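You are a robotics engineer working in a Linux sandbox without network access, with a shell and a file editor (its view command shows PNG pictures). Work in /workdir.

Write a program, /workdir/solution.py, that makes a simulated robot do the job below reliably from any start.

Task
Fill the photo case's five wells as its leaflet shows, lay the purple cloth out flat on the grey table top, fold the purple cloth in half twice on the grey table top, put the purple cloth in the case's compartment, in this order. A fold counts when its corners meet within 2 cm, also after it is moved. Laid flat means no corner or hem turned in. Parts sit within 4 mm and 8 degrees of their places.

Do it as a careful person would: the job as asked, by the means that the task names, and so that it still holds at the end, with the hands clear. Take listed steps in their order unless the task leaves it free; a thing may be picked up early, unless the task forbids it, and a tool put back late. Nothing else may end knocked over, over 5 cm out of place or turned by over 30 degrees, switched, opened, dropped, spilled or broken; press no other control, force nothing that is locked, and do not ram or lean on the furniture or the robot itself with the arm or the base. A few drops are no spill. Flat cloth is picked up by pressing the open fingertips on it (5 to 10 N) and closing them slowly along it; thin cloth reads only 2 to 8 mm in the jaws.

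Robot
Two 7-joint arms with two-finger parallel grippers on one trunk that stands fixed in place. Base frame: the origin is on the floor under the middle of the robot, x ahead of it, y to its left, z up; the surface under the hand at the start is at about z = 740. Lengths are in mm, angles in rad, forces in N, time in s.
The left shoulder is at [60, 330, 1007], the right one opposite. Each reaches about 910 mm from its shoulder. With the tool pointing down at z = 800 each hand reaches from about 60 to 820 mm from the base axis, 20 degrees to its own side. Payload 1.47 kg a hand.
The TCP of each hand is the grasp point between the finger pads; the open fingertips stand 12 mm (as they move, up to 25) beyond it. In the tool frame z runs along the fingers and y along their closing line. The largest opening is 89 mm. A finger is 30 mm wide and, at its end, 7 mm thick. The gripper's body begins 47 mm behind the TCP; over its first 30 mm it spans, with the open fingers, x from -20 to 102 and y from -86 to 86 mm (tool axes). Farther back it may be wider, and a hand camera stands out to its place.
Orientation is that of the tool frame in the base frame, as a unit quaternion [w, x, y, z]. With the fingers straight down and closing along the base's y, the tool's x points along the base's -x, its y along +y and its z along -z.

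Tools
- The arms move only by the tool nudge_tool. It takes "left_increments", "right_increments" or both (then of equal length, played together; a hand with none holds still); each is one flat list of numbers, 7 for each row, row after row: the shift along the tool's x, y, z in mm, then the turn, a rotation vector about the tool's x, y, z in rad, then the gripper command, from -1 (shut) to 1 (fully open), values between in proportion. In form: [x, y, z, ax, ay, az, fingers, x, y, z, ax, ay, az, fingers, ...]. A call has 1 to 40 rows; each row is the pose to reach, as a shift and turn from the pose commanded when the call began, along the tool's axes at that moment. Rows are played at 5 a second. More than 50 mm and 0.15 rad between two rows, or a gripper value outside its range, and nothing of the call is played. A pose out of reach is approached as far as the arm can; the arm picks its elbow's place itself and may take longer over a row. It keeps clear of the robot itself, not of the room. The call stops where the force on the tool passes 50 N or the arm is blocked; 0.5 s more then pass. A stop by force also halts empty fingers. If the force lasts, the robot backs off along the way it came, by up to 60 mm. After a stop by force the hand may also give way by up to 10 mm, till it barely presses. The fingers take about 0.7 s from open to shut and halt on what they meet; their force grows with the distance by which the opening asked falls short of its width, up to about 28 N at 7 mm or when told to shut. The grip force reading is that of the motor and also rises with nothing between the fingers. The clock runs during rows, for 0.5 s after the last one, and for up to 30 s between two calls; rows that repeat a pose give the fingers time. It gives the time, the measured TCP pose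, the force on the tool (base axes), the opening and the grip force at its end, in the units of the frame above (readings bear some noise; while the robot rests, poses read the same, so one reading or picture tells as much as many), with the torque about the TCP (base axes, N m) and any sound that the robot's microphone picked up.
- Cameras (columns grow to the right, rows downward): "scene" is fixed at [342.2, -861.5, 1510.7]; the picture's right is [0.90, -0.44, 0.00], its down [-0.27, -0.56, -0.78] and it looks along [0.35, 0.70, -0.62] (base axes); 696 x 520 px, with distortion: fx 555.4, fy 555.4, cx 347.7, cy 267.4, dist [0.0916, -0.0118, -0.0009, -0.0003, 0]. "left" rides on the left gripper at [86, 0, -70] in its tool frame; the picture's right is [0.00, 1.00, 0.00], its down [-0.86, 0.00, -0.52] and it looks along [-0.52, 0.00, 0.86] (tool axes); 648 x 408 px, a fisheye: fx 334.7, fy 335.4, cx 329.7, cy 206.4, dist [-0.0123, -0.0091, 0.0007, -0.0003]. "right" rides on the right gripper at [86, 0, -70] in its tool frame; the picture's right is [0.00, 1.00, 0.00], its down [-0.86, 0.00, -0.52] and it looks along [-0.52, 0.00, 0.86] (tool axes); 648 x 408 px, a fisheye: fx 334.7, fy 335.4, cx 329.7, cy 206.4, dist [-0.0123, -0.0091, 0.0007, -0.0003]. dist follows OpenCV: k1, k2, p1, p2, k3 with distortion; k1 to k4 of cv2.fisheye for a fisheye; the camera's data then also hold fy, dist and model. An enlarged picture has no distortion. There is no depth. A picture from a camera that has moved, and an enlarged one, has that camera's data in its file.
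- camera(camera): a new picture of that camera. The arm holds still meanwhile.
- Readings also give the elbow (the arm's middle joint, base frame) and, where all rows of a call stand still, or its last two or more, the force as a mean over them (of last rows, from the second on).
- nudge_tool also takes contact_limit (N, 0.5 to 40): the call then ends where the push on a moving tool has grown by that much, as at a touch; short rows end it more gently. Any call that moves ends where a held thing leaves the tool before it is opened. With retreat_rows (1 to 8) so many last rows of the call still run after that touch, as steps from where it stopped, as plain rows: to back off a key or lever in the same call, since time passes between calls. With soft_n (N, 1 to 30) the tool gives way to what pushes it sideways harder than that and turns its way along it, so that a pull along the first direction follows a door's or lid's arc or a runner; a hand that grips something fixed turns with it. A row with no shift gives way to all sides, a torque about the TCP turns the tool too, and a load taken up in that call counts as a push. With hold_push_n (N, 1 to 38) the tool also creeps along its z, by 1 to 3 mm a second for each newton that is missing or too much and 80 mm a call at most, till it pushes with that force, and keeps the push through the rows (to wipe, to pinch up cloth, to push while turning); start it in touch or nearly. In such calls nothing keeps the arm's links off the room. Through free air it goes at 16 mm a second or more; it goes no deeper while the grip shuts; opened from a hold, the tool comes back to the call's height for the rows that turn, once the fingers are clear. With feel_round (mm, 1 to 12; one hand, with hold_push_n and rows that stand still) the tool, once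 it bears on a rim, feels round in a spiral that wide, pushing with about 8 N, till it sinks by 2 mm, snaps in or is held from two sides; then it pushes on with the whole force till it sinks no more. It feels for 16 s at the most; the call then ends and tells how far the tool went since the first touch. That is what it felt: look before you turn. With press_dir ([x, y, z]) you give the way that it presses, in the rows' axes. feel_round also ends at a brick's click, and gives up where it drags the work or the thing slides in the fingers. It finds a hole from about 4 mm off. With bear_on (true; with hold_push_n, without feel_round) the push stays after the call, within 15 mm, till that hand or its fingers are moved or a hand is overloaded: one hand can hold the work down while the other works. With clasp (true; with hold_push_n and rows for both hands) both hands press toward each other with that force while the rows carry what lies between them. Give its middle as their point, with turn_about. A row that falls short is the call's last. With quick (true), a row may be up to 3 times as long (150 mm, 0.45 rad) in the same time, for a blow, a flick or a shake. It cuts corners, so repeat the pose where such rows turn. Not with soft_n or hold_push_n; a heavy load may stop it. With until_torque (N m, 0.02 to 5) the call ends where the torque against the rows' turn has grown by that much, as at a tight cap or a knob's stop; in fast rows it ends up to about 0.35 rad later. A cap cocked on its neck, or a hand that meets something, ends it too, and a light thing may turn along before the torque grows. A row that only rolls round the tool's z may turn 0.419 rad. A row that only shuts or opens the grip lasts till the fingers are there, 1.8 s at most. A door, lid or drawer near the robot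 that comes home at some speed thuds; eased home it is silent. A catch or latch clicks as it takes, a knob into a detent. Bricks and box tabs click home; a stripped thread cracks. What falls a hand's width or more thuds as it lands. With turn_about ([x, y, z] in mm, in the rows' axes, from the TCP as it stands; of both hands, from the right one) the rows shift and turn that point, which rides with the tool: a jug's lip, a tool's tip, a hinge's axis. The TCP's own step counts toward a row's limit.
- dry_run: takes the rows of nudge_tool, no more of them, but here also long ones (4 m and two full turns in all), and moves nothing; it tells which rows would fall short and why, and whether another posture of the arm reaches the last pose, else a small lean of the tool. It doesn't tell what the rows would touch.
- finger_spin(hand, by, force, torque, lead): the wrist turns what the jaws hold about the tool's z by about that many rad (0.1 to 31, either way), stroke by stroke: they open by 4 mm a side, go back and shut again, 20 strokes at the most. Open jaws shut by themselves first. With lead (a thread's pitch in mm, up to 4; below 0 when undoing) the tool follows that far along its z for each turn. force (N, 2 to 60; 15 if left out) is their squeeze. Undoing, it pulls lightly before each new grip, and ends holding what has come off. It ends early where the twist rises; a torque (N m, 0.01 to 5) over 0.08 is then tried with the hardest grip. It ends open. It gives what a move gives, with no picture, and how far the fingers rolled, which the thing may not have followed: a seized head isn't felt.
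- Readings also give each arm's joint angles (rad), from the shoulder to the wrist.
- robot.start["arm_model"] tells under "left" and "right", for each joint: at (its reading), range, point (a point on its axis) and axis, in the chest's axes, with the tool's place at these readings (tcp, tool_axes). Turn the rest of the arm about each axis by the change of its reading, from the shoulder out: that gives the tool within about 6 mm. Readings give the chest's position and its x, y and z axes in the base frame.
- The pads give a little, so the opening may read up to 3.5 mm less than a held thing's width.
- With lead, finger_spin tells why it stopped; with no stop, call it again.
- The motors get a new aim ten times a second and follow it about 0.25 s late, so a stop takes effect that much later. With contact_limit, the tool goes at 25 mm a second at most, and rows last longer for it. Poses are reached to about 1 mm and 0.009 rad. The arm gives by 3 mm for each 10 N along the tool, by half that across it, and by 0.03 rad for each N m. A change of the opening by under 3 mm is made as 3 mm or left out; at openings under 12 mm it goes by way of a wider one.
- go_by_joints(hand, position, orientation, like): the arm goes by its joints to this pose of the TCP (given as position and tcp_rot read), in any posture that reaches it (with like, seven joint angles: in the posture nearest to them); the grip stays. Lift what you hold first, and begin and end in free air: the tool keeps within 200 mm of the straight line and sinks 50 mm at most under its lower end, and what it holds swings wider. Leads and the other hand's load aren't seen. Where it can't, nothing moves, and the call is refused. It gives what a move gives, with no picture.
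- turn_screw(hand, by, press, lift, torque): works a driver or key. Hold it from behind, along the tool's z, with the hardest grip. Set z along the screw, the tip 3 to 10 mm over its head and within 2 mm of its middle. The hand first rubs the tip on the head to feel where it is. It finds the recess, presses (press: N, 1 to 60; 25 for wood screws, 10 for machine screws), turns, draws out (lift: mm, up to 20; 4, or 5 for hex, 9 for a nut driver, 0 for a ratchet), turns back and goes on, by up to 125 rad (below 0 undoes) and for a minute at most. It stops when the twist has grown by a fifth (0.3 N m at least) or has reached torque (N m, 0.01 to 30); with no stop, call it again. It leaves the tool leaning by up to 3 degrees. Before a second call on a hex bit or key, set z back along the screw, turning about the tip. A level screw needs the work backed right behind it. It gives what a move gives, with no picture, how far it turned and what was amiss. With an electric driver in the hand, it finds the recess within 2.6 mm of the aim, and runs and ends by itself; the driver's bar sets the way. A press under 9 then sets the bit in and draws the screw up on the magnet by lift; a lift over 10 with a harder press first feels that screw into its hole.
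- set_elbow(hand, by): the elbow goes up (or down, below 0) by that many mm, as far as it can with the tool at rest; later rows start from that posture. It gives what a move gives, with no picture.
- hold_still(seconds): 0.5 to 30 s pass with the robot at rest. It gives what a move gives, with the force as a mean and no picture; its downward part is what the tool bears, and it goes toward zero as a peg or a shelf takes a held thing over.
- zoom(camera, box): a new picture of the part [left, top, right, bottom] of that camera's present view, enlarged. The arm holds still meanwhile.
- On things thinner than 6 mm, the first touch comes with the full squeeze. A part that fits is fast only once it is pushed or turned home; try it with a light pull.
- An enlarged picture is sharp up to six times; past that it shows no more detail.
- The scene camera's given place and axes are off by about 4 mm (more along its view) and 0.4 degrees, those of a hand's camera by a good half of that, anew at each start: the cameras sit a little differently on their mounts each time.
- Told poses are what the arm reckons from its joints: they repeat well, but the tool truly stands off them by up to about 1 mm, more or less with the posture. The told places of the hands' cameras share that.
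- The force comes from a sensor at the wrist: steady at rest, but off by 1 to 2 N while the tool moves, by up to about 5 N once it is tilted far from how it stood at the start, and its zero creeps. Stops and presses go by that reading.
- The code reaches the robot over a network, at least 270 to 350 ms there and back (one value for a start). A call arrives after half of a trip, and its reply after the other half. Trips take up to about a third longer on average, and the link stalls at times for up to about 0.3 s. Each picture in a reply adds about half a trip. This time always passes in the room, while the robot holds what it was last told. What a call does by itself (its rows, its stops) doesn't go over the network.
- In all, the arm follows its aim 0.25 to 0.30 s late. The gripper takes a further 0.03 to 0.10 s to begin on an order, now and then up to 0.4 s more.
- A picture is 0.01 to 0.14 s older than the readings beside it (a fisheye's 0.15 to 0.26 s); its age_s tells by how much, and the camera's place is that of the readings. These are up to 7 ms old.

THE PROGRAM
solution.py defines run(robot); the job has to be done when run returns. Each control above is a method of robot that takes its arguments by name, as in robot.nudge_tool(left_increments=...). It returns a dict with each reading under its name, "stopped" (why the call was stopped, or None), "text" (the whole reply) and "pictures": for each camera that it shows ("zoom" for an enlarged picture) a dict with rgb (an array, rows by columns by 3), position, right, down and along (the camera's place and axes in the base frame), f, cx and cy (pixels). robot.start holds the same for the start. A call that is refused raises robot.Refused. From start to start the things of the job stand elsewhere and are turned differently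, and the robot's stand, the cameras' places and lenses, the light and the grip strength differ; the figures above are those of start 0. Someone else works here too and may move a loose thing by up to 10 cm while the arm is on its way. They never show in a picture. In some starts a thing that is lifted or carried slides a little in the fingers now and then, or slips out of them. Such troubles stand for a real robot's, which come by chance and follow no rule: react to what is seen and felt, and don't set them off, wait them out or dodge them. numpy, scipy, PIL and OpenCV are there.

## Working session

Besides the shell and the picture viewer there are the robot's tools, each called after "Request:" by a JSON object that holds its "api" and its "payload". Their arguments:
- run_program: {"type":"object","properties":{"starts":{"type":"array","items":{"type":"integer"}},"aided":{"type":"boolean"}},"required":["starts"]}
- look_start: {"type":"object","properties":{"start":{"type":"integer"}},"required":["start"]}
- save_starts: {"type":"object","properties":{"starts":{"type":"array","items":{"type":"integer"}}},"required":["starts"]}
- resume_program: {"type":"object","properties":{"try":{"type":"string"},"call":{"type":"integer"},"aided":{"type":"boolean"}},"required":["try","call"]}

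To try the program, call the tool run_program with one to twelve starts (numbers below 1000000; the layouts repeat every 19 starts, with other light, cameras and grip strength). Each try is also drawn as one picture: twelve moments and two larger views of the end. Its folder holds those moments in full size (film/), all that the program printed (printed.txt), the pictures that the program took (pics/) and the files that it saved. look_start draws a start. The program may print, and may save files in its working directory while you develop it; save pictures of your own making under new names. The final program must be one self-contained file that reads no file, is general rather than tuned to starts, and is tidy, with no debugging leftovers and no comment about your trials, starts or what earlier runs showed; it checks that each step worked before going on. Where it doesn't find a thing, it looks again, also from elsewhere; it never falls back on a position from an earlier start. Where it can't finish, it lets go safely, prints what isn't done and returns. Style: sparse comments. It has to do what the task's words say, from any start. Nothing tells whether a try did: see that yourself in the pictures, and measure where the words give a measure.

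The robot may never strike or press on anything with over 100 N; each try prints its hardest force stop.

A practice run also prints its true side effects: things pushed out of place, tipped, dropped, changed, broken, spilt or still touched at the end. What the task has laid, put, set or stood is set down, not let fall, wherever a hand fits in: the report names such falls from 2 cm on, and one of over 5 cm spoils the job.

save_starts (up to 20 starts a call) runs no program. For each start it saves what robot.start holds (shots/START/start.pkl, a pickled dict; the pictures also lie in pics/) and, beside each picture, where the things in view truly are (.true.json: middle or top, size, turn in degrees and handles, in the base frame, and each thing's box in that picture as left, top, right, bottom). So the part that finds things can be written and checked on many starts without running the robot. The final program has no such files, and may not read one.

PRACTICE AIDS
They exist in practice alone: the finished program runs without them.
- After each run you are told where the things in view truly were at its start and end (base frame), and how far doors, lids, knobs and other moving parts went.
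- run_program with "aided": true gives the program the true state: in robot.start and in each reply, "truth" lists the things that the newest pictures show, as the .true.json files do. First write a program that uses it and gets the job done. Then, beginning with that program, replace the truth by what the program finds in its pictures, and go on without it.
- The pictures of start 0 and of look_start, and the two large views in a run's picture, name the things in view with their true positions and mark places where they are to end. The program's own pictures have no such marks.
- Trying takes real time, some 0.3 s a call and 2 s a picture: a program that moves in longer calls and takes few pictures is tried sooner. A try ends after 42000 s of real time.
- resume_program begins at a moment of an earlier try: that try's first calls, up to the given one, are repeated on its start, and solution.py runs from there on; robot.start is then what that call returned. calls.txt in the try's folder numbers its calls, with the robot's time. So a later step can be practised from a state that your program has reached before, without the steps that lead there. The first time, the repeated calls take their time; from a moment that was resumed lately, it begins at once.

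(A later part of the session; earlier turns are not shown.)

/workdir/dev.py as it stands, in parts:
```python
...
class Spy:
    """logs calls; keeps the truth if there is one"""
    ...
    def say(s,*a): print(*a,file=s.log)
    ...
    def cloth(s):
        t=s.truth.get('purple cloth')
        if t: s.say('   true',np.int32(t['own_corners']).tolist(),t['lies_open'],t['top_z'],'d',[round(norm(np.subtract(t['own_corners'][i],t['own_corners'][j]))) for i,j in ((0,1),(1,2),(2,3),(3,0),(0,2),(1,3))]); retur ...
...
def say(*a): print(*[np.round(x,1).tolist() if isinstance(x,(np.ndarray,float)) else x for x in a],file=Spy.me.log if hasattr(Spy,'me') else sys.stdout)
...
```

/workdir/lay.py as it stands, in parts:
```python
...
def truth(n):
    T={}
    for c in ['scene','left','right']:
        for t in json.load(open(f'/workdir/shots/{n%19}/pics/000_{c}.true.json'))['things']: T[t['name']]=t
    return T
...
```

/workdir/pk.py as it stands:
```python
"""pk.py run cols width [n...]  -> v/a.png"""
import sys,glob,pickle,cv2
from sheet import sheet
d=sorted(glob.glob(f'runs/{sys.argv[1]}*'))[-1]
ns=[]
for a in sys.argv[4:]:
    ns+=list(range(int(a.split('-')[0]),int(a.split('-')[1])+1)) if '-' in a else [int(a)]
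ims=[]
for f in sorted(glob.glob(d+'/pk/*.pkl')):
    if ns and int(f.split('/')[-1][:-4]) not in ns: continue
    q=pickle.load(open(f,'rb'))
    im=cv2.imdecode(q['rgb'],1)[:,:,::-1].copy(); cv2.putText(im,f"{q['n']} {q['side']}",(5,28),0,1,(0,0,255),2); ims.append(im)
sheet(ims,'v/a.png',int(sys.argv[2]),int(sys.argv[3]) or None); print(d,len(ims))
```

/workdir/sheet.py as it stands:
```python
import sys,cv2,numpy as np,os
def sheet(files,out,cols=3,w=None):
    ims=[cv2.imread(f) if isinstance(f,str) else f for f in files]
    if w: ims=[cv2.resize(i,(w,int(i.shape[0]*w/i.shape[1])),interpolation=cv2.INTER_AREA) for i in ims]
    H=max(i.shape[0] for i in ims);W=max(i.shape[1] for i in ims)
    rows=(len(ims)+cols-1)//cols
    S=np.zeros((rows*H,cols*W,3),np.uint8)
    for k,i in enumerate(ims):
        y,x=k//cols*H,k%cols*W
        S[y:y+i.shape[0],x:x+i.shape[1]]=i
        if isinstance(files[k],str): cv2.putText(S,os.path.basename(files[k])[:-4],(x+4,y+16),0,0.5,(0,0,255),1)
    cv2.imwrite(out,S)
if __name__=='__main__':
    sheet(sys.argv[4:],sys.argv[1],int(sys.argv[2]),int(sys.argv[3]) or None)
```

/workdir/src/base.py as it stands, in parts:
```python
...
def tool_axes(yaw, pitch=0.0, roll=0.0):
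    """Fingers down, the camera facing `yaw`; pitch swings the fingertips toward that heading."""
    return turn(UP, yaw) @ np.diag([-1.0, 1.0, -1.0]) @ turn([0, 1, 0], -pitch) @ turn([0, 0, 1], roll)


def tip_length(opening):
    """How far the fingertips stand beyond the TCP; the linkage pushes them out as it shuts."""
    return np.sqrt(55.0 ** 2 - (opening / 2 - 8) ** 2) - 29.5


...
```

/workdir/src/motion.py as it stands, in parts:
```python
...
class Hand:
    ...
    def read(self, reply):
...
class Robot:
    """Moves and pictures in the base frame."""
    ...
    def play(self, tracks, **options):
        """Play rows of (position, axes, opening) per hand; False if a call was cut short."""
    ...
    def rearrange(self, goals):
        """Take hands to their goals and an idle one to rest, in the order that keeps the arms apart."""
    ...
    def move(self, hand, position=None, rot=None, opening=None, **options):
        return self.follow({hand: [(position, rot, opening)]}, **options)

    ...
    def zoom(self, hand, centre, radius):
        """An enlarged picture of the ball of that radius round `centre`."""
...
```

```bash
cd /workdir && cat dev.py build.py v/head.py v/x_cloth.py ed.py exp.py; cat ll lx; cat folds.py flats.py
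```

```text
"""helpers for experiments"""
import sys,time,pickle,os,json
for _f in open('/workdir/src/ORDER').read().split(): exec(compile(open(f'/workdir/src/{_f}.py').read(),_f+'.py','exec'))
class Spy:
    """logs calls; keeps the truth if there is one"""
    def __init__(s,api):
        Spy.me=s; s._a=api; s.start=dict(api.start); s.Refused=api.Refused; s.n=0; s.truth={}; s.pics=[]; s.state=s.start
        s.no=int(os.getcwd().split('start')[-1]); s0=f'/workdir/v/start{s.no}.pkl'
        if s.start.get('t')==0: pickle.dump(s.start,open(s0,'wb'))
        else:
            s0=pickle.load(open(s0,'rb')); s.start['arm_model']=s0['arm_model']; s.start['pictures']=s0['pictures']
        s.log=open('log.txt','w',buffering=1); s._t(s.start); s.t0=time.time()
        if 'left_position' not in s.start: s.start.update({k:v for k,v in s.hold_still(seconds=0.5).items() if k!='pictures'})
    def _t(s,r):
        for t in r.get('truth') or []: s.truth[t['name']]=t
    def say(s,*a): print(*a,file=s.log)
    def __getattr__(s,name):
        def call(**kw):
            t=time.time(); r=getattr(s._a,name)(**kw); s.n+=1; s._t(r)
            opts={k:(len(v)//7 if k.endswith('increments') else np.round(v).tolist() if k=='box' else v) for k,v in kw.items()}
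            line=f"[{s.n}] {name} {opts} real={time.time()-t:.1f}/{time.time()-s.t0:.0f}".replace('_increments','').replace("'",'').replace('nudge_tool ','')
            if 'left_position' in r:
                s.state=r
                line+=f" t={r['t']}"
                for h in ('left','right'):
                    if h+'_increments' in kw or kw.get('hand')==h: line+=f" {h[0].upper()}{r[h+'_position']} F{r[h+'_ft_force']} w{r[h+'_width']} q{np.round(r[h+'_joint angles'],1).tolist()}".replace(', ',',')
                extra=[l for l in r['text'].split('\n') if not l.startswith(('left_','right_','t:','chest','left joints','right joints'))]
                if extra: line+=' !! '+str(extra)[:170]
            elif name=='dry_run': line+=r['text']
            for c,p in r.get('pictures',{}).items():
                side=kw.get('camera'); q=dict(p); q['rgb']=cv2.imencode('.png',p['rgb'])[1]
                q.update(n=s.n,side=side,truth=dict(s.truth),tool=[s.state.get(f'{side}_{k}') for k in ('position','tcp_rot','width')])
                os.makedirs('pk',exist_ok=True); pickle.dump(q,open(f'pk/{s.n:03d}.pkl','wb'))
            s.say(line)
            return r
        return call
    def cloth(s):
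        t=s.truth.get('purple cloth')
        if t: s.say('   true',np.int32(t['own_corners']).tolist(),t['lies_open'],t['top_z'],'d',[round(norm(np.subtract(t['own_corners'][i],t['own_corners'][j]))) for i,j in ((0,1),(1,2),(2,3),(3,0),(0,2),(1,3))]); return np.array(t['own_corners'])
def cam_pose(cam_at,yaw,pitch):
    R=tool_axes(yaw,pitch); return np.array(cam_at,float)-R@CAMERA_IN_TOOL,R
def load(f):
    q=pickle.load(open(f,'rb')); q['rgb']=cv2.imdecode(q['rgb'],1); tool=None
    if q['tool'][0] is not None:
        w,x,y,z=q['tool'][1]; tool=(np.array(q['tool'][0]),Rotation.from_quat([x,y,z,w]).as_matrix(),q['tool'][2])
    v=View(q,tool); v.truth=q['truth']; v.side=q['side']; v.n=q['n']; v.width=q['tool'][2]; return v

def say(*a): print(*[np.round(x,1).tolist() if isinstance(x,(np.ndarray,float)) else x for x in a],file=Spy.me.log if hasattr(Spy,'me') else sys.stdout)
class TrueRoom:
    def __init__(s,x):
        sys.path.insert(0,'/workdir'); T={}
        for c in ['scene','left','right']:
            for t in json.load(open(f'/workdir/shots/{x.no%19}/pics/000_{c}.true.json'))['things']: T[t['name']]=t
        s.table=Box(T['grey table top']['top'],0,787,910); c=T['orange photo case']; s.case=Box(c['centre'],c['yaw']+90,336,216,766); s.cloth=np.array(T['purple cloth']['centre'][:2])
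import glob
def views(d): return [load(f) for f in sorted(glob.glob(d+'/pk/*.pkl'))]
"""build.py [dev]: dev = thin loader of a frozen copy with logging; else the final file"""
import sys,re,time
src=''.join(open(f'/workdir/src/{f}.py').read() for f in open('/workdir/src/ORDER').read().split())
if sys.argv[1:]:
    spy=open('/workdir/dev.py').read(); spy=spy[spy.index('class Spy'):]
    out=src+'\nimport sys,time,pickle,os,json\n'+spy
    for f in sys.argv[2:]: out+=open(f).read()
else:
    lines=[l for l in src.split('\n') if not re.match(r'\s*(say\(|Spy\.me)',l) and not l.endswith('# dev')]
    out='\n'.join(lines)
compile(out,'solution.py','exec'); open('/workdir/solution.py','w').write(out); print(len(out.split('\n')),'lines')
exec(open('/workdir/exp.py').read())
import traceback
def setup(api):
    global x,b,room,f,L,R
    x=Spy(api); b=Robot(x); room=Room(b); T=TrueRoom(x)
    room.table,room.case=T.table,T.case; room.check_case=lambda v:0; room.look_for_case=lambda:0
    C=x.cloth()[:,:2]; room.cloth=np.array(x.truth['purple cloth']['centre'][:2]); f=Folder(b,room); L,R=b.hands
def rep(n,hands=()):
    t=x.truth['purple cloth']; C=np.array(t['own_corners']); a=heading(f.ahead); m=C.mean(0); D=C-m
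    say(n,'at',m.round(),'fwd',(D[:,:2]@a).round(),'lat',(D[:,:2]@left_of(a)).round(),'z',D[:,2].round(),'max',round(np.linalg.norm(C[:,None]-C,axis=2).max()),'top',t['top_z'],L.width,R.width)
    for h in hands: closeup(b,h)
def run(api):
    setup(api)
    try: go()
    except Exception: say(traceback.format_exc())

def _work(self):
    x=Spy.me; room=self.room; folder=self.folder
    if x.start.get('t')==0: room.survey()
    else:
        T=TrueRoom(x); room.table,room.case=T.table,T.case; room.cloth=x.cloth()[:,:2].mean(0)
    self.done=1
    self.packer.make_room()
    self.fold_and_stow(self.lay_flat(folder.survey()))
Job.work=_work
def sub(f,a,b,n=1):
    f=f if '/' in f else f'/workdir/src/{f}.py'
    s=open(f).read(); assert a in s,(f,a); open(f,'w').write(s.replace(a,b) if n==0 else s.replace(a,b,n))
def cut(f,a,b,new):
    """replace from a up to (not including) b; b None = end"""
    f=f if '/' in f else f'/workdir/src/{f}.py'
    s=open(f).read(); i=s.index(a); j=len(s) if b is None else s.index(b,i+1); open(f,'w').write(s[:i]+new+s[j:])
exec(open('/workdir/dev.py').read())
def variant():
    L=open('/workdir/v/queue').read().split('\n'); open('/workdir/v/queue','w').write('\n'.join(L[1:])); say('VARIANT',L[0]); return eval(L[0])
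def tcp(xy,h,rot,w=0): return at(xy,740+h+14*abs(rot[2,0]))-tip_length(w)*rot[:,2]
def pinch2(b,T,w,F=8,step=7):
    b.follow({h:[(tcp(p,70,R,w),R,w)] for h,(p,R) in T.items()},settle=0)
    b.follow({h:[(tcp(p,z,R,w),R,w) for z in (30,10,4,1,-1)] for h,(p,R) in T.items()},speed=150)
    b.play({h:[(h.pos,h.rot,o) for o in list(np.linspace(w,16,5))+[0,0]] for h in T},hold_push_n=F)
def closeup(b,h): return b.zoom(h,h.pos+25*h.rot[:,2],55)
def overview(b,c,r=230):
    L,R=b.left,b.right; y=bearing(L.rot[:,1])-90; y=np.clip(round((y%360)/90)*90,90,270)
    p,Q=cam_pose(at(c-30*heading(y),1150),y,-15)
    b.follow({L:[(p,Q,89)],R:[([400,-230,950],tool_axes(bearing(R.rot[:,1])-90),None)]}); b.zoom(L,at(c,740),r); return b.api.cloth()

def draglay(b,hands,ends,rots,d,hang,extra,h1=4,speed=150,pics=()):
    """ends: xy of tips when laid"""
    prof=[(hang+extra,hang+20),(hang+extra-50,hang-25),(hang-30,hang-35),(0,h1)]
    P={h:[(tcp(ends[h]-d*s,z,rots[h]),rots[h],None) for s,z in prof] for h in hands}
    b.follow({h:[(h.pos+[0,0,hang+20],None,None),P[h][0]] for h in hands},speed=speed,settle=3); b.api.cloth()
    for h in pics: b.look(h)
    b.follow({h:P[h][1:] for h in hands},speed=speed,settle=0); b.api.cloth()
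#!/bin/bash
cd /workdir; date
for d in $(ls -d runs/* | tail -${1:-1}); do echo "== $d"; grep -v "^\[" $d/log.txt | grep -v "match\|^  w \|room" | sed 's/\.0\b//g; s/, /,/g; s/\[\[[0-9]*,[0-9]*,[0-9]*,[0-9]*,.*//' | uniq | cut -c1-200; grep '!!' $d/log.txt | grep -v "as was asked" | sed 's/ q\[[^]]*\]//g' | cut -c1-330; grep -c "set_elbow\|go_by" $d/log.txt; done
#!/bin/bash
# lx RUN_start from to : compact log lines between call numbers
awk -v a=$2 -v b=$3 '/^\[/{n=substr($1,2)+0} n>=a && n<=b' /workdir/runs/$1/log.txt | sed 's/ real=[0-9./]*//; s/\.0\b//g; s/, /,/g; s/the force on the tool changed by as much as was asked.*/touch/' | sed -E 's/([0-9]{2,})\.[0-9]/\1/g' | cut -c1-${4:-200}
"""folds.py RUNGLOB : one line per fold/stow attempt"""
import sys,glob,re,numpy as np
for d in sorted(sum((glob.glob('runs/'+g) for g in sys.argv[1].split(',')),[])):
    L=open(d+'/log.txt').read().split('\n'); n=0; cur=None; out=[]; rounds=0
    for l in L:
        if l.startswith('['):
            n=int(l[1:l.index(']')])
            if cur is not None and '!!' in l and 'as was asked' not in l and 'stopped' in l: cur.append('!'+('left' if 'left the tool' in l else l[l.index('stopped'):][:70]))
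            if cur is not None and ('set_elbow' in l or 'go_by' in l): cur.append('E')
        elif l.startswith('PHASE'):
            if cur: out.append(' '.join(cur))
            k={'fold the cloth':'F1','fold the cloth again':'  F2','put the cloth in the compartment':'    ST'}.get(l[6:])
            cur=[f'{k}@{n}'+(f' r{rounds}' if k=='F1' else '')] if k else None; rounds=0
        elif l.startswith('survey') and cur is None: rounds+=1
        elif l.startswith(('STOPPED','END','Trace')): 
            if cur: out.append(' '.join(cur))
            cur=None; out.append(l+(f' r{rounds}' if rounds else ''))
        elif cur is not None:
            s=l.strip().replace('.0,',',').replace('.0]',']').replace(', ',',').replace("'",'')
            if s.startswith('way'): cur.append(re.sub(r' \[\[.*','',s[4:]) if len(sys.argv)>2 else s.split()[1])
            elif s.startswith(('pinched','w ','scooped')): cur.append(s[0]+s.split()[1])
            elif s.startswith('stow'): cur.append(' '.join(s.split()[1:4]))
            elif s.startswith('true'): true=s
            elif s.startswith('survey'): cur.append(f'>{n}'); sv=1
            elif s.startswith(('oblong','inside')): cur.append(re.sub(r'\.\d+','',s).replace('oblong ','o'))
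            if s.startswith('true') and cur[-1].startswith('>'): cur.append('d'+s.split(' d ')[1]+' top'+s.split()[3][:3])
    if cur: out.append(' '.join(cur))
    print('==',d[5:]); print('\n'.join(out))
"""flats.py RUNGLOB [from to]: one line per flatten round"""
import sys,glob,re,numpy as np
lo,hi=map(int,sys.argv[2:4]) if len(sys.argv)>3 else (0,9999)
for d in sorted(sum((glob.glob('runs/'+g) for g in sys.argv[1].split(',')),[])):
    print('==',d[5:]); cur=[]; n=0; sv=0
    for l in open(d+'/log.txt').read().split('\n'):
        s=l.strip().replace('.0,',',').replace('.0]',']').replace(', ',',').replace("'",'')
        if l.startswith('['):
            n=int(l[1:l.index(']')])
            if sv:
                if lo<=n<=hi: print(' '.join(cur))
                cur=[]; sv=0
            if 'stopped' in l and 'as was asked' not in l: cur.append('!'+('left' if 'left the tool' in l else l[l.index('stopped'):][:60]))
        elif s.startswith('way'): cur.append(s.split()[1]+' '+s.split()[3]+'>'+s.split()[6])
        elif s.startswith(('pinched','scooped')): cur.append('p'+s.split()[1])
        elif s.startswith('span'): cur.append('s'+s.split()[1][:3])
        elif s.startswith(('PHASE','stroke','snag')): cur.append(s[:30])
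        elif s.startswith('survey'): cur.append(f'| @{n} {s.split()[2]}%'); sv=1
        elif s.startswith('true') and sv: 
            C=np.array(eval(s.split()[1])); cur.append(f"T{s.split()[2]} z{(C[:,2]-740).tolist()} d{s.split(' d ')[1]}".replace(', ',','))
        elif s.startswith('oblong') and sv==1: cur.append(re.sub(r'\.\d+','',s).replace('oblong ','o')); sv=2
```

```bash
cd /workdir && cat solution.py; ls runs | tail -5; cat runs/042*/log.txt | cut -c1-220 | head -70
```

```text
exec(open('/workdir/exp.py').read())
import traceback
def run(api):
    x=Spy(api); b=Robot(x); L=b.left
    try:
        C=x.cloth(); hem=C[:,0].min(); mid=C[:,1].mean()
        def pose(e,lean,h,w=48):
            rot=tool_axes(180,-lean); tip=np.array([hem+e+15*np.cos(np.radians(lean)),mid,740+h+15*np.sin(np.radians(lean))])
            return tip-tip_length(w)*rot[:,2],rot,w
        b.rearrange({L:pose(8,20,70)})
        for e,lean,F in ((8,20,8),(8,20,20),(8,20,3),(2,20,8),(-1,20,8),(6,0,8),(6,0,20),(-8,0,8),(-8,0,20),(21,20,8),(21,20,20)):
            b.move(L,*pose(e,lean,14),speed=100,settle=0); b.move(L,*pose(e,lean,-2),speed=25,settle=0,contact_limit=3)
            A=x.truth['purple cloth']['own_corners']
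            b.play({L:[(L.pos,L.rot,w) for w in (48,48,48,42,36,30,24,18,18)]},hold_push_n=F)
            B=x.truth['purple cloth']['own_corners']; w=L.width; f=L.force[2]; z=L.pos[2]-pose(e,lean,0,18)[0][2]
            b.zoom(L,L.pos+25*L.rot[:,2],55)
            b.play({L:[(L.pos,L.rot,w) for w in (24,30,36,42,48,48)]},hold_push_n=F)
            D=x.truth['purple cloth']['own_corners']
            say((e,lean,F),'w',w,'F',f,'z',z,'dy',np.subtract(B,A)[:,1],'back',np.subtract(D,A)[:,1],'x',np.array(D)[:,0]-hem,'z',np.array(D)[:,2]-740)
            b.move(L,L.pos+24*UP,speed=100,settle=0)
    except Exception: say(traceback.format_exc())
041_start65
041_start66
041_start67
041_start68
042_start59
   true [[410, 264, 743], [408, 267, 744], [406, -76, 741], [409, -76, 741]] 0.51 753.0 d [4, 343, 3, 340, 340, 343]
[1] {left: 8, right: 8} real=4.5/5 t=455.2 L[420.0,94.9,835.9] F[0.0,0.9,-0.3] w47.5 q[0.8,-0.0,-0.2,2.6,-0.6,0.4,1.2] R[390.4,-289.4,1026.9] F[-0.2,0.6,-0.2] w32.0 q[-0.0,-0.5,0.1,2.3,0.1,1.3,2.2]
[2] {left: 3} real=2.4/7 t=456.8 L[421.2,94.4,781.6] F[-0.1,0.8,-0.4] w47.5 q[0.7,0.2,-0.2,2.6,-0.9,0.2,1.4]
[3] {left: 4, contact_limit: 3} real=9.7/17 t=458.7 L[420.3,94.5,768.6] F[0.4,0.7,0.5] w47.5 q[0.8,0.2,-0.3,2.6,-0.9,0.1,1.4] !! ["stopped in row 4 (left hand): the force on the tool changed by as much as was asked; the 
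[4] {left: 9, hold_push_n: 8} real=33.8/51 t=462.4 L[422.4,93.9,770.0] F[-0.3,2.6,8.5] w16.9 q[0.9,0.2,-0.3,2.5,-0.9,0.2,1.4]
[5] zoom {camera: left, box: [194.0, 127.0, 466.0, 395.0]} real=4.7/55
[6] {left: 6, hold_push_n: 8} real=26.5/82 t=465.3 L[422.1,93.9,766.9] F[0.2,1.3,7.0] w48.2 q[0.9,0.2,-0.3,2.5,-0.9,0.1,1.5]
(8, 20, 8) w 16.9 F 8.5 z 0.9 dy [-18.0, -18.0, 17.0, 13.0] back [-9.0, -9.0, 5.0, 1.0] x [-3.0, -4.0, -7.0, -3.0] z [3.0, 5.0, 1.0, 1.0]
[7] {left: 2} real=13.0/95 t=466.6 L[421.7,94.6,787.6] F[0.3,1.0,-0.7] w47.5 q[0.8,0.1,-0.3,2.6,-0.8,0.2,1.3]
[8] {left: 1} real=2.7/98 t=467.8 L[420.6,95.0,781.0] F[0.2,0.5,-0.5] w47.5 q[0.8,0.2,-0.3,2.6,-0.9,0.2,1.4]
[9] {left: 4, contact_limit: 3} real=10.7/108 t=469.8 L[420.5,93.7,768.3] F[0.3,0.9,0.5] w47.5 q[0.8,0.2,-0.3,2.6,-0.9,0.2,1.4] !! ["stopped in row 4 (left hand): the force on the tool changed by as much as was asked; th
[10] {left: 9, hold_push_n: 20} real=36.9/145 t=473.5 L[426.7,90.2,769.3] F[-0.5,0.9,21.7] w18.0 q[0.8,0.2,-0.3,2.5,-0.9,0.1,1.4]
[11] zoom {camera: left, box: [194.0, 127.0, 466.0, 395.0]} real=4.4/150
[12] {left: 6, hold_push_n: 20} real=108.8/258 t=486.6 L[430.3,92.6,753.2] F[-0.7,3.6,20.7] w56.5 q[0.9,0.3,-0.3,2.5,-1.0,0.1,1.5]
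(8, 20, 20) w 18.0 F 21.7 z 0.2 dy [-24.0, -25.0, 13.0, 12.0] back [-24.0, -29.0, 27.0, 16.0] x [-13.0, -15.0, -25.0, -13.0] z [3.0, 3.0, 1.0, 1.0]
[13] {left: 2} real=10.3/269 t=487.9 L[428.9,94.1,767.9] F[0.3,1.1,-0.4] w46.8 q[0.8,0.2,-0.3,2.5,-0.9,0.1,1.4] !! ['stopped in row 2 (left hand): the held thing left the tool; the commanded pose is now the measured one'
[14] {left: 1} real=5.8/274 t=489.1 L[419.9,95.0,780.7] F[0.6,1.0,-0.7] w46.4 q[0.8,0.2,-0.3,2.6,-0.9,0.2,1.4]
[15] {left: 4, contact_limit: 3} real=7.0/281 t=491.0 L[420.5,94.3,768.4] F[0.3,1.0,0.4] w46.4 q[0.8,0.2,-0.3,2.6,-0.9,0.2,1.5] !! ["stopped in row 4 (left hand): the force on the tool changed by as much as was asked; th
[16] {left: 9, hold_push_n: 3} real=19.4/301 t=494.0 L[420.5,94.4,769.9] F[0.4,1.5,2.5] w16.9 q[0.8,0.2,-0.3,2.6,-0.9,0.2,1.4]
[17] zoom {camera: left, box: [194.0, 127.0, 466.0, 395.0]} real=3.7/305
[18] {left: 6, hold_push_n: 3} real=25.4/330 t=497.1 L[420.7,94.5,767.9] F[-0.2,0.9,2.3] w47.9 q[0.8,0.2,-0.3,2.5,-0.9,0.2,1.4]
(8, 20, 3) w 16.9 F 2.5 z 0.8 dy [-15.0, -12.0, 17.0, 14.0] back [-5.0, -1.0, 5.0, 4.0] x [-6.0, -6.0, -25.0, -12.0] z [3.0, 4.0, 1.0, 1.0]
[19] {left: 2} real=8.4/338 t=498.4 L[420.1,94.9,790.2] F[0.4,0.7,-0.6] w47.5 q[0.8,0.1,-0.2,2.6,-0.8,0.2,1.3]
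[20] {left: 1} real=2.6/341 t=499.6 L[414.3,94.1,780.9] F[0.1,0.7,-0.9] w47.5 q[0.8,0.1,-0.3,2.6,-0.9,0.2,1.4]
[21] {left: 4, contact_limit: 3} real=8.4/349 t=501.6 L[414.9,94.9,768.0] F[0.4,0.5,0.4] w47.5 q[0.8,0.2,-0.3,2.6,-0.9,0.2,1.5] !! ["stopped in row 4 (left hand): the force on the tool changed by as much as was asked; th
[22] {left: 9, hold_push_n: 8} real=26.4/376 t=505.3 L[417.7,93.5,769.7] F[0.3,0.7,9.2] w17.6 q[0.8,0.2,-0.3,2.6,-0.9,0.1,1.5]
[23] zoom {camera: left, box: [194.0, 127.0, 466.0, 395.0]} real=3.3/379
[24] {left: 6, hold_push_n: 8} real=22.1/401 t=509.0 L[417.4,94.5,767.5] F[-0.2,1.3,7.7] w48.2 q[0.8,0.2,-0.3,2.6,-0.9,0.1,1.5]
(2, 20, 8) w 17.6 F 9.2 z 0.6 dy [-14.0, -13.0, 15.0, 13.0] back [-1.0, 0.0, 5.0, 5.0] x [-4.0, -3.0, -26.0, -15.0] z [3.0, 5.0, 1.0, 1.0]
[25] {left: 2} real=7.5/409 t=510.3 L[416.8,95.6,787.5] F[0.3,0.8,-0.8] w47.5 q[0.8,0.1,-0.2,2.6,-0.8,0.2,1.3]
[26] {left: 1} real=1.8/410 t=511.4 L[411.3,94.4,781.0] F[0.4,0.5,-0.7] w47.5 q[0.8,0.1,-0.3,2.6,-0.9,0.2,1.4]
[27] {left: 4, contact_limit: 3} real=8.4/419 t=513.4 L[410.1,94.4,766.6] F[0.3,0.7,0.0] w47.5 q[0.8,0.2,-0.3,2.6,-1.0,0.2,1.5] !! ["stopped in row 4 (left hand): the force on the tool changed by as much as was asked; th
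[28] {left: 9, hold_push_n: 8} real=19.7/438 t=516.4 L[412.1,94.0,768.5] F[0.4,2.1,5.9] w17.6 q[0.8,0.2,-0.3,2.6,-1.0,0.2,1.5]
[29] zoom {camera: left, box: [194.0, 127.0, 466.0, 395.0]} real=3.5/442
[30] {left: 6, hold_push_n: 8} real=15.2/457 t=519.2 L[412.7,93.3,766.4] F[-0.6,0.8,7.9] w47.9 q[0.8,0.2,-0.3,2.6,-1.0,0.2,1.5]
(-1, 20, 8) w 17.6 F 5.9 z -0.6 dy [-2.0, -2.0, 14.0, 12.0] back [-2.0, -2.0, -1.0, -1.0] x [-4.0, -3.0, -24.0, -12.0] z [3.0, 5.0, 1.0, 1.0]
[31] {left: 2} real=6.9/464 t=520.6 L[412.3,94.8,786.7] F[0.3,0.5,-0.6] w47.5 q[0.8,0.1,-0.2,2.6,-0.9,0.2,1.4]
[32] {left: 3} real=2.4/467 t=522.2 L[427.5,93.7,776.6] F[0.5,1.0,-0.4] w47.5 q[0.5,0.2,0.0,2.4,-0.0,0.5,0.6]
[33] {left: 4, contact_limit: 3} real=6.6/473 t=524.2 L[427.1,95.4,764.9] F[0.9,0.6,0.7] w47.5 q[0.5,0.3,0.0,2.4,-0.0,0.5,0.6] !! ["stopped in row 4 (left hand): the force on the tool changed by as much as was asked; the
[34] {left: 9, hold_push_n: 8} real=23.3/496 t=527.9 L[428.9,93.8,766.7] F[1.1,1.3,8.3] w18.0 q[0.5,0.3,0.0,2.4,-0.0,0.5,0.6]
[35] zoom {camera: left, box: [194.0, 127.0, 466.0, 395.0]} real=3.1/500
[36] {left: 6, hold_push_n: 8} real=22.5/522 t=531.6 L[428.1,94.1,764.5] F[-0.9,1.7,9.6] w47.9 q[0.5,0.3,0.0,2.4,-0.0,0.5,0.6]
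(6, 0, 8) w 18.0 F 8.3 z 1.2 dy [-16.0, -18.0, 16.0, 14.0] back [-1.0, -3.0, 0.0, -2.0] x [-5.0, -3.0, -25.0, -12.0] z [4.0, 5.0, 1.0, 1.0]
[37] {left: 2} real=6.6/529 t=532.9 L[426.9,95.6,783.6] F[0.6,0.6,-0.6] w47.5 q[0.5,0.2,0.0,2.4,-0.0,0.5,0.6]
[38] {left: 1} real=2.3/531 t=534.1 L[427.3,93.9,777.6] F[0.8,0.8,-0.4] w47.5 q[0.5,0.2,0.0,2.4,-0.0,0.5,0.6]
[39] {left: 4, contact_limit: 3} real=7.2/538 t=536.0 L[427.0,94.7,765.0] F[0.8,0.5,1.1] w47.5 q[0.5,0.3,0.0,2.4,-0.0,0.5,0.6] !! ["stopped in row 4 (left hand): the force on the tool changed by as much as was asked; the
[40] {left: 9, hold_push_n: 20} real=27.8/566 t=539.7 L[431.9,91.2,766.5] F[1.5,-0.2,19.8] w18.0 q[0.5,0.3,0.0,2.4,-0.0,0.5,0.6]
[41] zoom {camera: left, box: [194.0, 127.0, 466.0, 395.0]} real=3.5/569
[42] {left: 6, hold_push_n: 20} real=77.8/647 t=549.5 L[430.1,92.0,749.6] F[1.0,0.6,13.0] w55.1 q[0.5,0.3,0.0,2.4,-0.0,0.4,0.6]
(6, 0, 20) w 18.0 F 19.8 z 1.0 dy [-22.0, -24.0, 14.0, 13.0] back [-27.0, -33.0, 30.0, 27.0] x [-15.0, -13.0, -35.0, -24.0] z [4.0, 4.0, 1.0, 1.0]
[43] {left: 2} real=12.6/660 t=551.0 L[426.9,94.8,766.4] F[0.3,0.5,-0.4] w47.2 q[0.5,0.3,0.0,2.4,-0.0,0.5,0.6] !! ['stopped in row 2 (left hand): the held thing left the tool; the commanded pose is now the measured one']
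[44] {left: 1} real=6.4/666 t=552.1 L[413.0,94.3,776.5] F[0.6,0.3,-0.3] w46.8 q[0.5,0.2,0.0,2.4,-0.0,0.5,0.6]
[45] {left: 4, contact_limit: 3} real=6.8/673 t=554.0 L[413.3,94.6,765.0] F[0.3,0.6,0.9] w46.8 q[0.5,0.2,0.0,2.4,-0.0,0.5,0.6] !! ["stopped in row 4 (left hand): the force on the tool changed by as much as was asked; the
[46] {left: 9, hold_push_n: 8} real=21.8/695 t=557.1 L[414.9,93.7,766.7] F[0.4,1.7,9.3] w17.6 q[0.5,0.2,0.0,2.4,-0.0,0.5,0.6]
[47] zoom {camera: left, box: [194.0, 127.0, 466.0, 395.0]} real=3.4/698
[48] {left: 6, hold_push_n: 8} real=23.6/722 t=560.0 L[414.2,94.1,764.4] F[0.1,0.4,7.2] w48.2 q[0.5,0.2,0.0,2.4,-0.0,0.5,0.6]
(-8, 0, 8) w 17.6 F 9.3 z 1.2 dy [-17.0, -18.0, 17.0, 17.0] back [-2.0, -2.0, 0.0, 0.0] x [-16.0, -16.0, -36.0, -24.0] z [4.0, 4.0, 1.0, 1.0]
[49] {left: 2} real=11.5/733 t=561.4 L[412.7,95.0,784.4] F[0.3,0.5,-0.5] w47.9 q[0.5,0.2,0.0,2.4,-0.0,0.5,0.6]
[50] {left: 1} real=2.8/736 t=562.5 L[413.0,94.8,776.7] F[0.5,0.6,-0.2] w47.9 q[0.5,0.2,0.0,2.4,-0.0,0.5,0.6]
[51] {left: 4, contact_limit: 3} real=8.6/745 t=564.5 L[413.6,94.1,764.9] F[0.9,0.5,1.0] w47.9 q[0.5,0.2,0.0,2.4,-0.0,0.5,0.6] !! ["stopped in row 4 (left hand): the force on the tool changed by as much as was asked; the
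[52] {left: 9, hold_push_n: 20} real=24.8/770 t=568.0 L[418.5,90.4,765.9] F[0.0,0.4,20.1] w18.4 q[0.5,0.2,0.0,2.4,-0.0,0.5,0.6]
[53] zoom {camera: left, box: [194.0, 127.0, 466.0, 395.0]} real=4.1/774
[54] {left: 6, hold_push_n: 20} real=67.4/841 t=576.1 L[415.6,93.5,754.1] F[1.2,1.7,10.0] w52.6 q[0.5,0.3,0.0,2.4,-0.0,0.4,0.6]
(-8, 0, 20) w 18.4 F 20.1 z 0.4 dy [-28.0, -29.0, 19.0, 17.0] back [-26.0, -27.0, 27.0, 24.0] x [-26.0, -25.0, -45.0, -33.0] z [4.0, 4.0, 1.0, 1.0]
[55] {left: 2} real=12.1/853 t=577.5 L[413.7,94.2,772.3] F[0.4,0.5,-0.1] w47.2 q[0.5,0.2,0.1,2.4,-0.0,0.5,0.6] !! ['stopped in row 2 (left hand): the held thing left the tool; the commanded pose is now the measured one']
[56] {left: 3} real=11.6/865 t=579.1 L[433.0,94.5,780.6] F[0.3,0.8,-0.1] w47.2 q[0.8,0.2,-0.3,2.5,-0.8,0.2,1.3]
[57] {left: 4, contact_limit: 3} real=15.0/880 t=581.0 L[433.6,94.8,768.1] F[0.5,0.4,0.7] w47.5 q[0.8,0.2,-0.3,2.5,-0.9,0.1,1.4] !! ["stopped in row 4 (left hand): the force on the tool changed by as much as was asked; t
[58] {left: 9, hold_push_n: 8} real=29.4/909 t=584.7 L[436.1,93.5,769.4] F[-0.1,1.0,9.5] w17.6 q[0.8,0.2,-0.3,2.5,-0.9,0.1,1.4]
[59] zoom {camera: left, box: [194.0, 127.0, 466.0, 395.0]} real=4.9/914
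[60] {left: 6, hold_push_n: 8} real=18.2/932 t=587.6 L[435.7,94.1,767.5] F[-0.4,1.2,8.0] w48.2 q[0.8,0.2,-0.3,2.5,-0.8,0.1,1.4]
```

```bash
cd /workdir && python3 folds.py '041*,040*,029*,034*' | cut -c1-260
```

```text
== 029_start0

== 029_start1

== 029_start10

== 029_start11

== 029_start12

== 029_start13
Traceback (most recent call last): r1
== 029_start2

== 029_start4

== 029_start5

== 029_start6

== 029_start8

== 029_start9

== 034_start13

== 040_start13
F1@16 r3 0.7 p[2,2] w[2,2] >28 d[4,345,6,342,347,341] top758 o[166,170,339,343] 4 5 -16
  F2@28 3.7 p[6,4] w[2.8,4] >40 d[7,3,9,9,10,9] top775 o[166,170,171,171] 3 3 -7
    ST@40 0.0 right -89 E E s3.2 w[2.8] >60 d[6,5,7,8,3,9] top771 inside -14 o[167,171,172,173] 2 2 -6
END 5 263.7
== 041_start57
STOPPED the cloth would not lie flat r25
END 1 1534.3 r25
== 041_start58
STOPPED the macro lens was not found
END 0 161.9
== 041_start59
F1@190 r5 1.0 E p[2.2,2.2] w[2.2,2.2] >203 d[4,343,3,340,340,343] top753 o[167,170,339,343] 2 3 -2
  F2@203 2.2 p[2.2,2.2] w[2.2,2.2] >217 d[161,13,219,174,174,211] top787 o[151,189,190,264] 25 25 -44 o[151,189,190,264] 25 25 -44
F1@283 r5 0.9 p[2.2,2.2] w[2.2,2.2] >296 d[340,7,343,5,339,343] top750 o[168,170,340,343] 2 2 -4
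  F2@296 2.9 p[4,2.5] w[2.5,2.5] >309 d[13,11,8,6,10,15] top760 o[167,168,169,172] 2 2 -3
    ST@309 0.0 right -78 s2.9 w[2.9] >327 d[12,8,10,5,14,11] top759 inside -10 o[166,168,171,173] 2 2 -2
STOPPED the right hand cannot get a view of [769. 361. 765.]
END 5 898.1
== 041_start60
F1@289 r8 1.5 E p[7.2,1.9] w[1.9,1.9] >302 d[28,345,73,342,373,313] top770 o[169,171,340,352] 10 10 -12
F1@355 r4 1.6 p[4.3,4.3] w[1.9,1.9] >367 d[37,321,37,338,333,330] top760 o[167,171,336,341] 3 3 -5
  F2@367 5.3 E E p[4.3,3.6] w[3.6,3.6] >382 d[10,10,9,16,16,10] top760 o[166,166,170,172] 2 3 -3
    ST@382 2.8 right -60 s3.1 w[2.9] >398 d[5,9,5,13,11,9] top775
STOPPED the case was not found
END 4 1018.2
== 041_start61
STOPPED the lens spray could not be put in its well
END 0 294.5
== 041_start62
STOPPED the right hand cannot get a view of [1012. -254.  765.]
END 0 81.4
== 041_start63
F1@400 r14 1.2 p[2.2,2.2] w[2.2,2.2] >412 d[7,342,7,343,337,348] top753 o[169,171,339,347] 2 5 -6
  F2@412 3.7 p[2.2,2.2] w[2.2,2.2] >426 d[219,176,48,8,52,212] top777 o[161,163,203,244] 7 6 -26 o[161,163,203,244] 7 6 -26
F1@616 r14 1.2 p[2.2,2.2] w[2.2,2.2] >628 d[335,32,341,17,356,319] top764 o[162,175,335,363] 4 8 -24
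F1@714 r6 1.2 p[2.2,2.2] w[2.2,2.2] >726 d[342,7,344,4,348,338] top752 o[170,171,341,341] 2 2 -4
  F2@726 3.7 p[6.1,3.2] w[2.2,3.2] >740 d[36,77,64,85,101,73] top773 o[165,167,179,192] 7 7 -23 o[165,167,179,192] 7 7 -23
F1@963 r16 1.2 E p[2.2,2.2] w[2.2,2.2] >976 d[18,333,27,309,335,307] top759 o[168,170,339,346] 3 3 -10
  F2@976 3.7 E p[6.8,2.2] w[3.2,2.2] >991 d[14,14,26,32,10,31] top778 o[166,169,170,175] 4 4 -7
    ST@991 3.1 right -74 s3.2 w[2.2] >1009 d[15,11,22,28,11,22] top786
STOPPED the case was not found
END 4 3046.7
== 041_start64
STOPPED the right hand cannot get a view of [940. -90. 756.]
END 0 32.8
== 041_start65
Traceback (most recent call last): r2
END 1 393.0 r2
== 041_start66
STOPPED the macro lens was not found
END 0 148.2
== 041_start67
F1@296 r5 1.0 E E p[2,2] w[2,2] >310 d[340,12,336,14,347,329] top753 o[167,169,338,339] 3 3 -4
  F2@310 4.2 p[4.3,6.6] w[2,2.7] >322 d[34,71,68,108,102,76] top772 o[164,167,183,207] 10 10 -18 o[164,167,183,207] 10 10 -18
STOPPED the cloth would not lie flat r25
END 1 1832.5 r25
== 041_start68
STOPPED the parts do not stay in their wells
END 0 513.5
```

```bash
cd /workdir && ./lx 041_start59 203 217 230 | grep -v "zoom\|camera" | cut -c1-190; cat > solution.py <<'E'
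exec(open('/workdir/exp.py').read())
import traceback
def run(api):
    x=Spy(api); b=Robot(x); L=b.left
    try:
        C=x.cloth(); hem=C[:,0].min(); mid=C[:,1].mean()
        def pose(e,lean,h,w=48):
            rot=tool_axes(180,-lean); tip=np.array([hem+e+15*np.cos(np.radians(lean)),mid,740+h+15*np.sin(np.radians(lean))])
            return tip-tip_length(w)*rot[:,2],rot,w
        def st(n):
            D=np.array(x.truth['purple cloth']['own_corners']); say('  ',n,'w',L.width,'g',x.state['left_grasp_force'],'F',L.force[2],'z',L.pos[2],'dy',(D-C)[:,1],'dx',(D-C)[:,0],'top',x.truth['purple cloth']['top_z'])
        b.rearrange({L:pose(8,20,70)})
        e,lean,F=8,20,8
        b.move(L,*pose(e,lean,14),speed=100,settle=0); b.move(L,*pose(e,lean,-2),speed=25,settle=0,contact_limit=3)
        b.play({L:[(L.pos,L.rot,w) for w in (48,48,48,42,36,30,24,18,18)]},hold_push_n=F); st(18)
        for w in (14,10,6.5,3,0):
            b.play({L:[(L.pos,L.rot,w)]*2},hold_push_n=F); st(w); b.zoom(L,L.pos+20*L.rot[:,2]+15*L.rot[:,0],35)
        b.move(L,pose(e,lean,0,16)[0]+15*UP,speed=60); st('15'); b.zoom(L,L.pos+20*L.rot[:,2]+15*L.rot[:,0],45)
        b.move(L,L.pos+25*UP,speed=60); st('40'); b.zoom(L,L.pos+20*L.rot[:,2]+15*L.rot[:,0],45)
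        b.move(L,L.pos+35*UP,speed=60); st('75'); b.zoom(L,L.pos+20*L.rot[:,2]+15*L.rot[:,0],65)
    except Exception: say(traceback.format_exc())
E
```

```text
survey [489,95] 50 [([574,-76],0),([575,266],0),([409,270],0),([406,-77],0)] [170,340,167,343]
   true [[410,264,743],[408,267,744],[406,-76,741],[409,-76,741]] 0.51 753 d [4,343,3,340,340,343]
  oblong [167,170,339,343] 2 3 -2.8
PHASE fold the cloth again
  way 2.2 [('r',[552,95],-181),('l',[426,96],-1)] -91 -> [485,-35] 270 [[0,0,10,10,16,24,41],[10,10,10,10,12,24,36]]
[204] {left: 20,right: 20} t=471 L[423,95,861] F[0.3,1.2,-0.4] w53 q[1.3,-0.1,-0.7,2.5,-0.3,0.6,-2] R[539,59,850] F[-0.2,0.2,0.2] w47 q[0.4,0.7,0.4,1.5,-0.3,1,1]
[205] {left: 3,right: 3} t=473 L[423,96,835] F[0.2,0.9,-0.5] w47 q[1.3,0,-0.7,2.5,-0.2,0.5,-2.4] R[551,94,833] F[-0.1,1.1,-0.5] w47 q[0.4,0.8,0.4,1.3,-0.3,1.1,0.9]
  match 0 825
[207] {right: 15,left: 15,contact_limit: 5} t=477 L[422,96,766] F[0.6,0.8,0.6] w47 q[1.2,0.3,-0.6,2.5,0.2,0.3,-2.6] R[553,95,765] F[-0.2,0.6,1.1] w47 q[0.4,0.9,0.4,1.4,-0.4,0.9,0.9] !! ["sto
[208] {right: 9,left: 9,hold_push_n: 8} t=482 L[423,94,768] F[0.6,0.9,7.9] w2.2 q[1.2,0.3,-0.6,2.5,0.2,0.3,-2.6] R[554,96,766] F[-1.6,-1.1,9.5] w2.2 q[0.4,0.9,0.4,1.4,-0.4,0.9,0.9]
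  pinched [2.2,2.2]
   true [[407,251,744],[407,242,742],[416,-62,741],[423,-69,741]] 0.46 760 d [9,304,10,320,313,311]
[209] {right: 2,left: 2} t=483 L[420,97,779] F[0.6,1,-0.5] w2.2 q[1.3,0.2,-0.6,2.5,0.1,0.3,-2.6] R[550,93,774] F[0,0.9,0] w2.2 q[0.4,0.9,0.4,1.4,-0.4,1,0.9]
[210] {right: 19,left: 19} t=488 L[418,-8.5,801] F[0.8,0.9,-0.6] w2.2 q[1.4,0.5,-0.6,2,-0.2,0.9,-2.2] R[551,-8.5,801] F[-0.6,0.8,-0.4] w2.2 q[-0.1,0.7,0.7,1.8,0,0.8,0.3]
  w [2.2,2.2]
   true [[528,223,741],[400,137,742],[391,127,741],[595,51,741]] 0.3 799 d [154,13,218,185,167,213]
[211] {right: 12,left: 12,contact_limit: 6} t=491 L[418,-49,774] F[0.8,0.7,-0.4] w2.2 q[1.4,0.8,-0.5,1.6,-0.1,1.2,-2.2] R[552,-50,772] F[-0.7,0.3,-0.4] w2.2 q[-0.4,0.9,0.8,1.9,0.2,0.6,-0]
[212] {right: 2,left: 2} t=493 L[418,-38,782] F[0.8,0.5,-0.9] w32 q[1.4,0.8,-0.5,1.6,-0.1,1.2,-2.2] R[552,-40,781] F[-0.9,0.1,-1.1] w31 q[-0.4,0.8,0.8,1.9,0.2,0.6,0]
[213] {right: 4,left: 4} t=495 L[415,-51,847] F[0.6,0.8,-0.7] w32 q[1.4,0.7,-0.5,1.5,-0.2,1.4,-2.2] R[556,-55,845] F[-0.6,0.3,-1] w31 q[-0.5,0.7,0.9,1.9,0.2,0.8,0]
[214] {left: 22,right: 22} t=500 L[387,369,1027] F[0.7,0.6,-0.5] w32 q[0.6,-0.6,-0.6,2.3,-0.3,1.4,-0.2] R[390,-290,1027] F[-0.6,0.6,-0.2] w31 q[-0.8,-0.7,0.7,2.3,0.5,1.4,0.2]
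[215] {left: 17,right: 17} t=505 L[438,39,1139] F[0.1,1.1,-0.4] w88 q[0.6,-0.3,0.1,2,-0.3,1.1,0.9] R[390,-289,1027] F[-0.7,1,-0.3] w31 q[-0.8,-0.7,0.7,2.3,0.4,1.4,0.2]
survey [502,50] 31 [([563,-45],1.3),([624,53],1.2),([541,196],1.5),([395,116],0.5),([403,-50],0)] [190,264,151,190]
   true [[544,198,741],[405,116,742],[394,110,741],[599,33,741]] 0.32 787 d [161,13,219,174,174,211]
  oblong [151,189,190,264] 2565895 2565895 -44
  oblong [151,189,190,264] 2565895 2565895 -44
PHASE again
```

Request:
{"api": "resume_program", "payload": {"try": "041_start59", "call": 203, "aided": true}}

```text
start 59: the program ran to its end; ended at 479 s after 20 calls; force stops 0; side effects: pk cloth is still touched; picture: runs/043_start59/film.png
truly, at the start (base frame, mm): orange photo case middle [480.0, -259.0, 753.0], turned -80.0 degrees; puck light middle [572.0, -470.0, 765.0], turned -87.0 degrees; macro lens middle [322.0, -484.0, 768.0], turned -87.0 degrees; ball head middle [386.0, -481.0, 777.0], turned -87.0 degrees; putty pot middle [463.0, -485.0, 767.0], turned -143.0 degrees; lens spray middle [414.0, -410.0, 762.0], turned -175.0 degrees; purple cloth middle [369.0, -30.0, 757.0], its own corners [[383.0, 95.0, 741.0], [422.0, -28.0, 741.0], [264.0, -122.0, 757.0], [232.0, -77.0, 723.0]], 29% lying open; grey table top top [649.0, -110.0, 740.0], turned 90.0 degrees; case's compartment top [535.0, -250.0, 745.0], turned -80.0 degrees; narrow plywood board middle [454.0, -477.0, 744.0], turned -87.0 degrees
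truly, at the end (base frame, mm): orange photo case middle [480.0, -259.0, 753.0], turned -80.0 degrees; puck light middle [362.0, -211.0, 768.0], turned -27.0 degrees; macro lens middle [349.0, -281.0, 771.0], turned -11.0 degrees; ball head middle [408.0, -279.0, 780.0], turned -87.0 degrees; putty pot middle [360.0, -351.0, 770.0], turned -128.0 degrees; lens spray middle [417.0, -341.0, 783.0], turned -171.0 degrees; purple cloth middle [463.0, 95.0, 760.0], its own corners [[375.0, 212.0, 741.0], [374.0, 209.0, 741.0], [348.0, 7.0, 741.0], [358.0, -10.0, 741.0]], 41% lying open; grey table top top [649.0, -110.0, 740.0], turned 90.0 degrees; case's compartment top [535.0, -250.0, 745.0], turned -80.0 degrees; narrow plywood board middle [454.0, -477.0, 744.0], turned -87.0 degrees
```

```bash
cd /workdir && grep -v "^\[" runs/043_start59/log.txt | cut -c1-200; ls runs/043_start59/pk; python3 pk.py 043_start59 4 380 $(ls runs/043_start59/pk | sed 's/.pkl//; s/^0*//')
```

```text
   true [[410, 264, 743], [408, 267, 744], [406, -76, 741], [409, -76, 741]] 0.51 753.0 d [4, 343, 3, 340, 340, 343]
   18 w 16.9 g 0.4 F 7.8 z 770.0 dy [-18.0, -18.0, 18.0, 17.0] dx [-13.0, -12.0, -14.0, -15.0] top 760.0
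   14 w 14.0 g 0.0 F 8.0 z 769.9 dy [-18.0, -19.0, 20.0, 18.0] dx [-13.0, -12.0, -16.0, -16.0] top 761.0
   10 w 10.8 g 2.2 F 8.0 z 769.9 dy [-21.0, -22.0, 22.0, 20.0] dx [-15.0, -14.0, -18.0, -18.0] top 762.0
   6.5 w 6.5 g 1.9 F 8.4 z 769.6 dy [-24.0, -24.0, 33.0, 25.0] dx [-16.0, -16.0, -30.0, -24.0] top 764.0
   3 w 3.2 g 19.1 F 10.3 z 768.9 dy [-25.0, -26.0, 39.0, 25.0] dx [-17.0, -16.0, -33.0, -25.0] top 765.0
   0 w 3.2 g 19.2 F 7.5 z 769.0 dy [-25.0, -26.0, 39.0, 25.0] dx [-17.0, -16.0, -33.0, -25.0] top 765.0
   15 w 3.2 g 19.2 F -0.8 z 779.7 dy [-23.0, -24.0, 39.0, 25.0] dx [-17.0, -16.0, -37.0, -27.0] top 771.0
   40 w 3.2 g 18.6 F -0.7 z 804.8 dy [-29.0, -32.0, 49.0, 34.0] dx [-21.0, -21.0, -45.0, -36.0] top 795.0
   75 w 3.2 g 18.2 F -0.9 z 840.3 dy [-52.0, -58.0, 83.0, 66.0] dx [-35.0, -34.0, -58.0, -51.0] top 830.0
006.pkl
008.pkl
010.pkl
012.pkl
014.pkl
016.pkl
018.pkl
020.pkl
runs/043_start59 8
```

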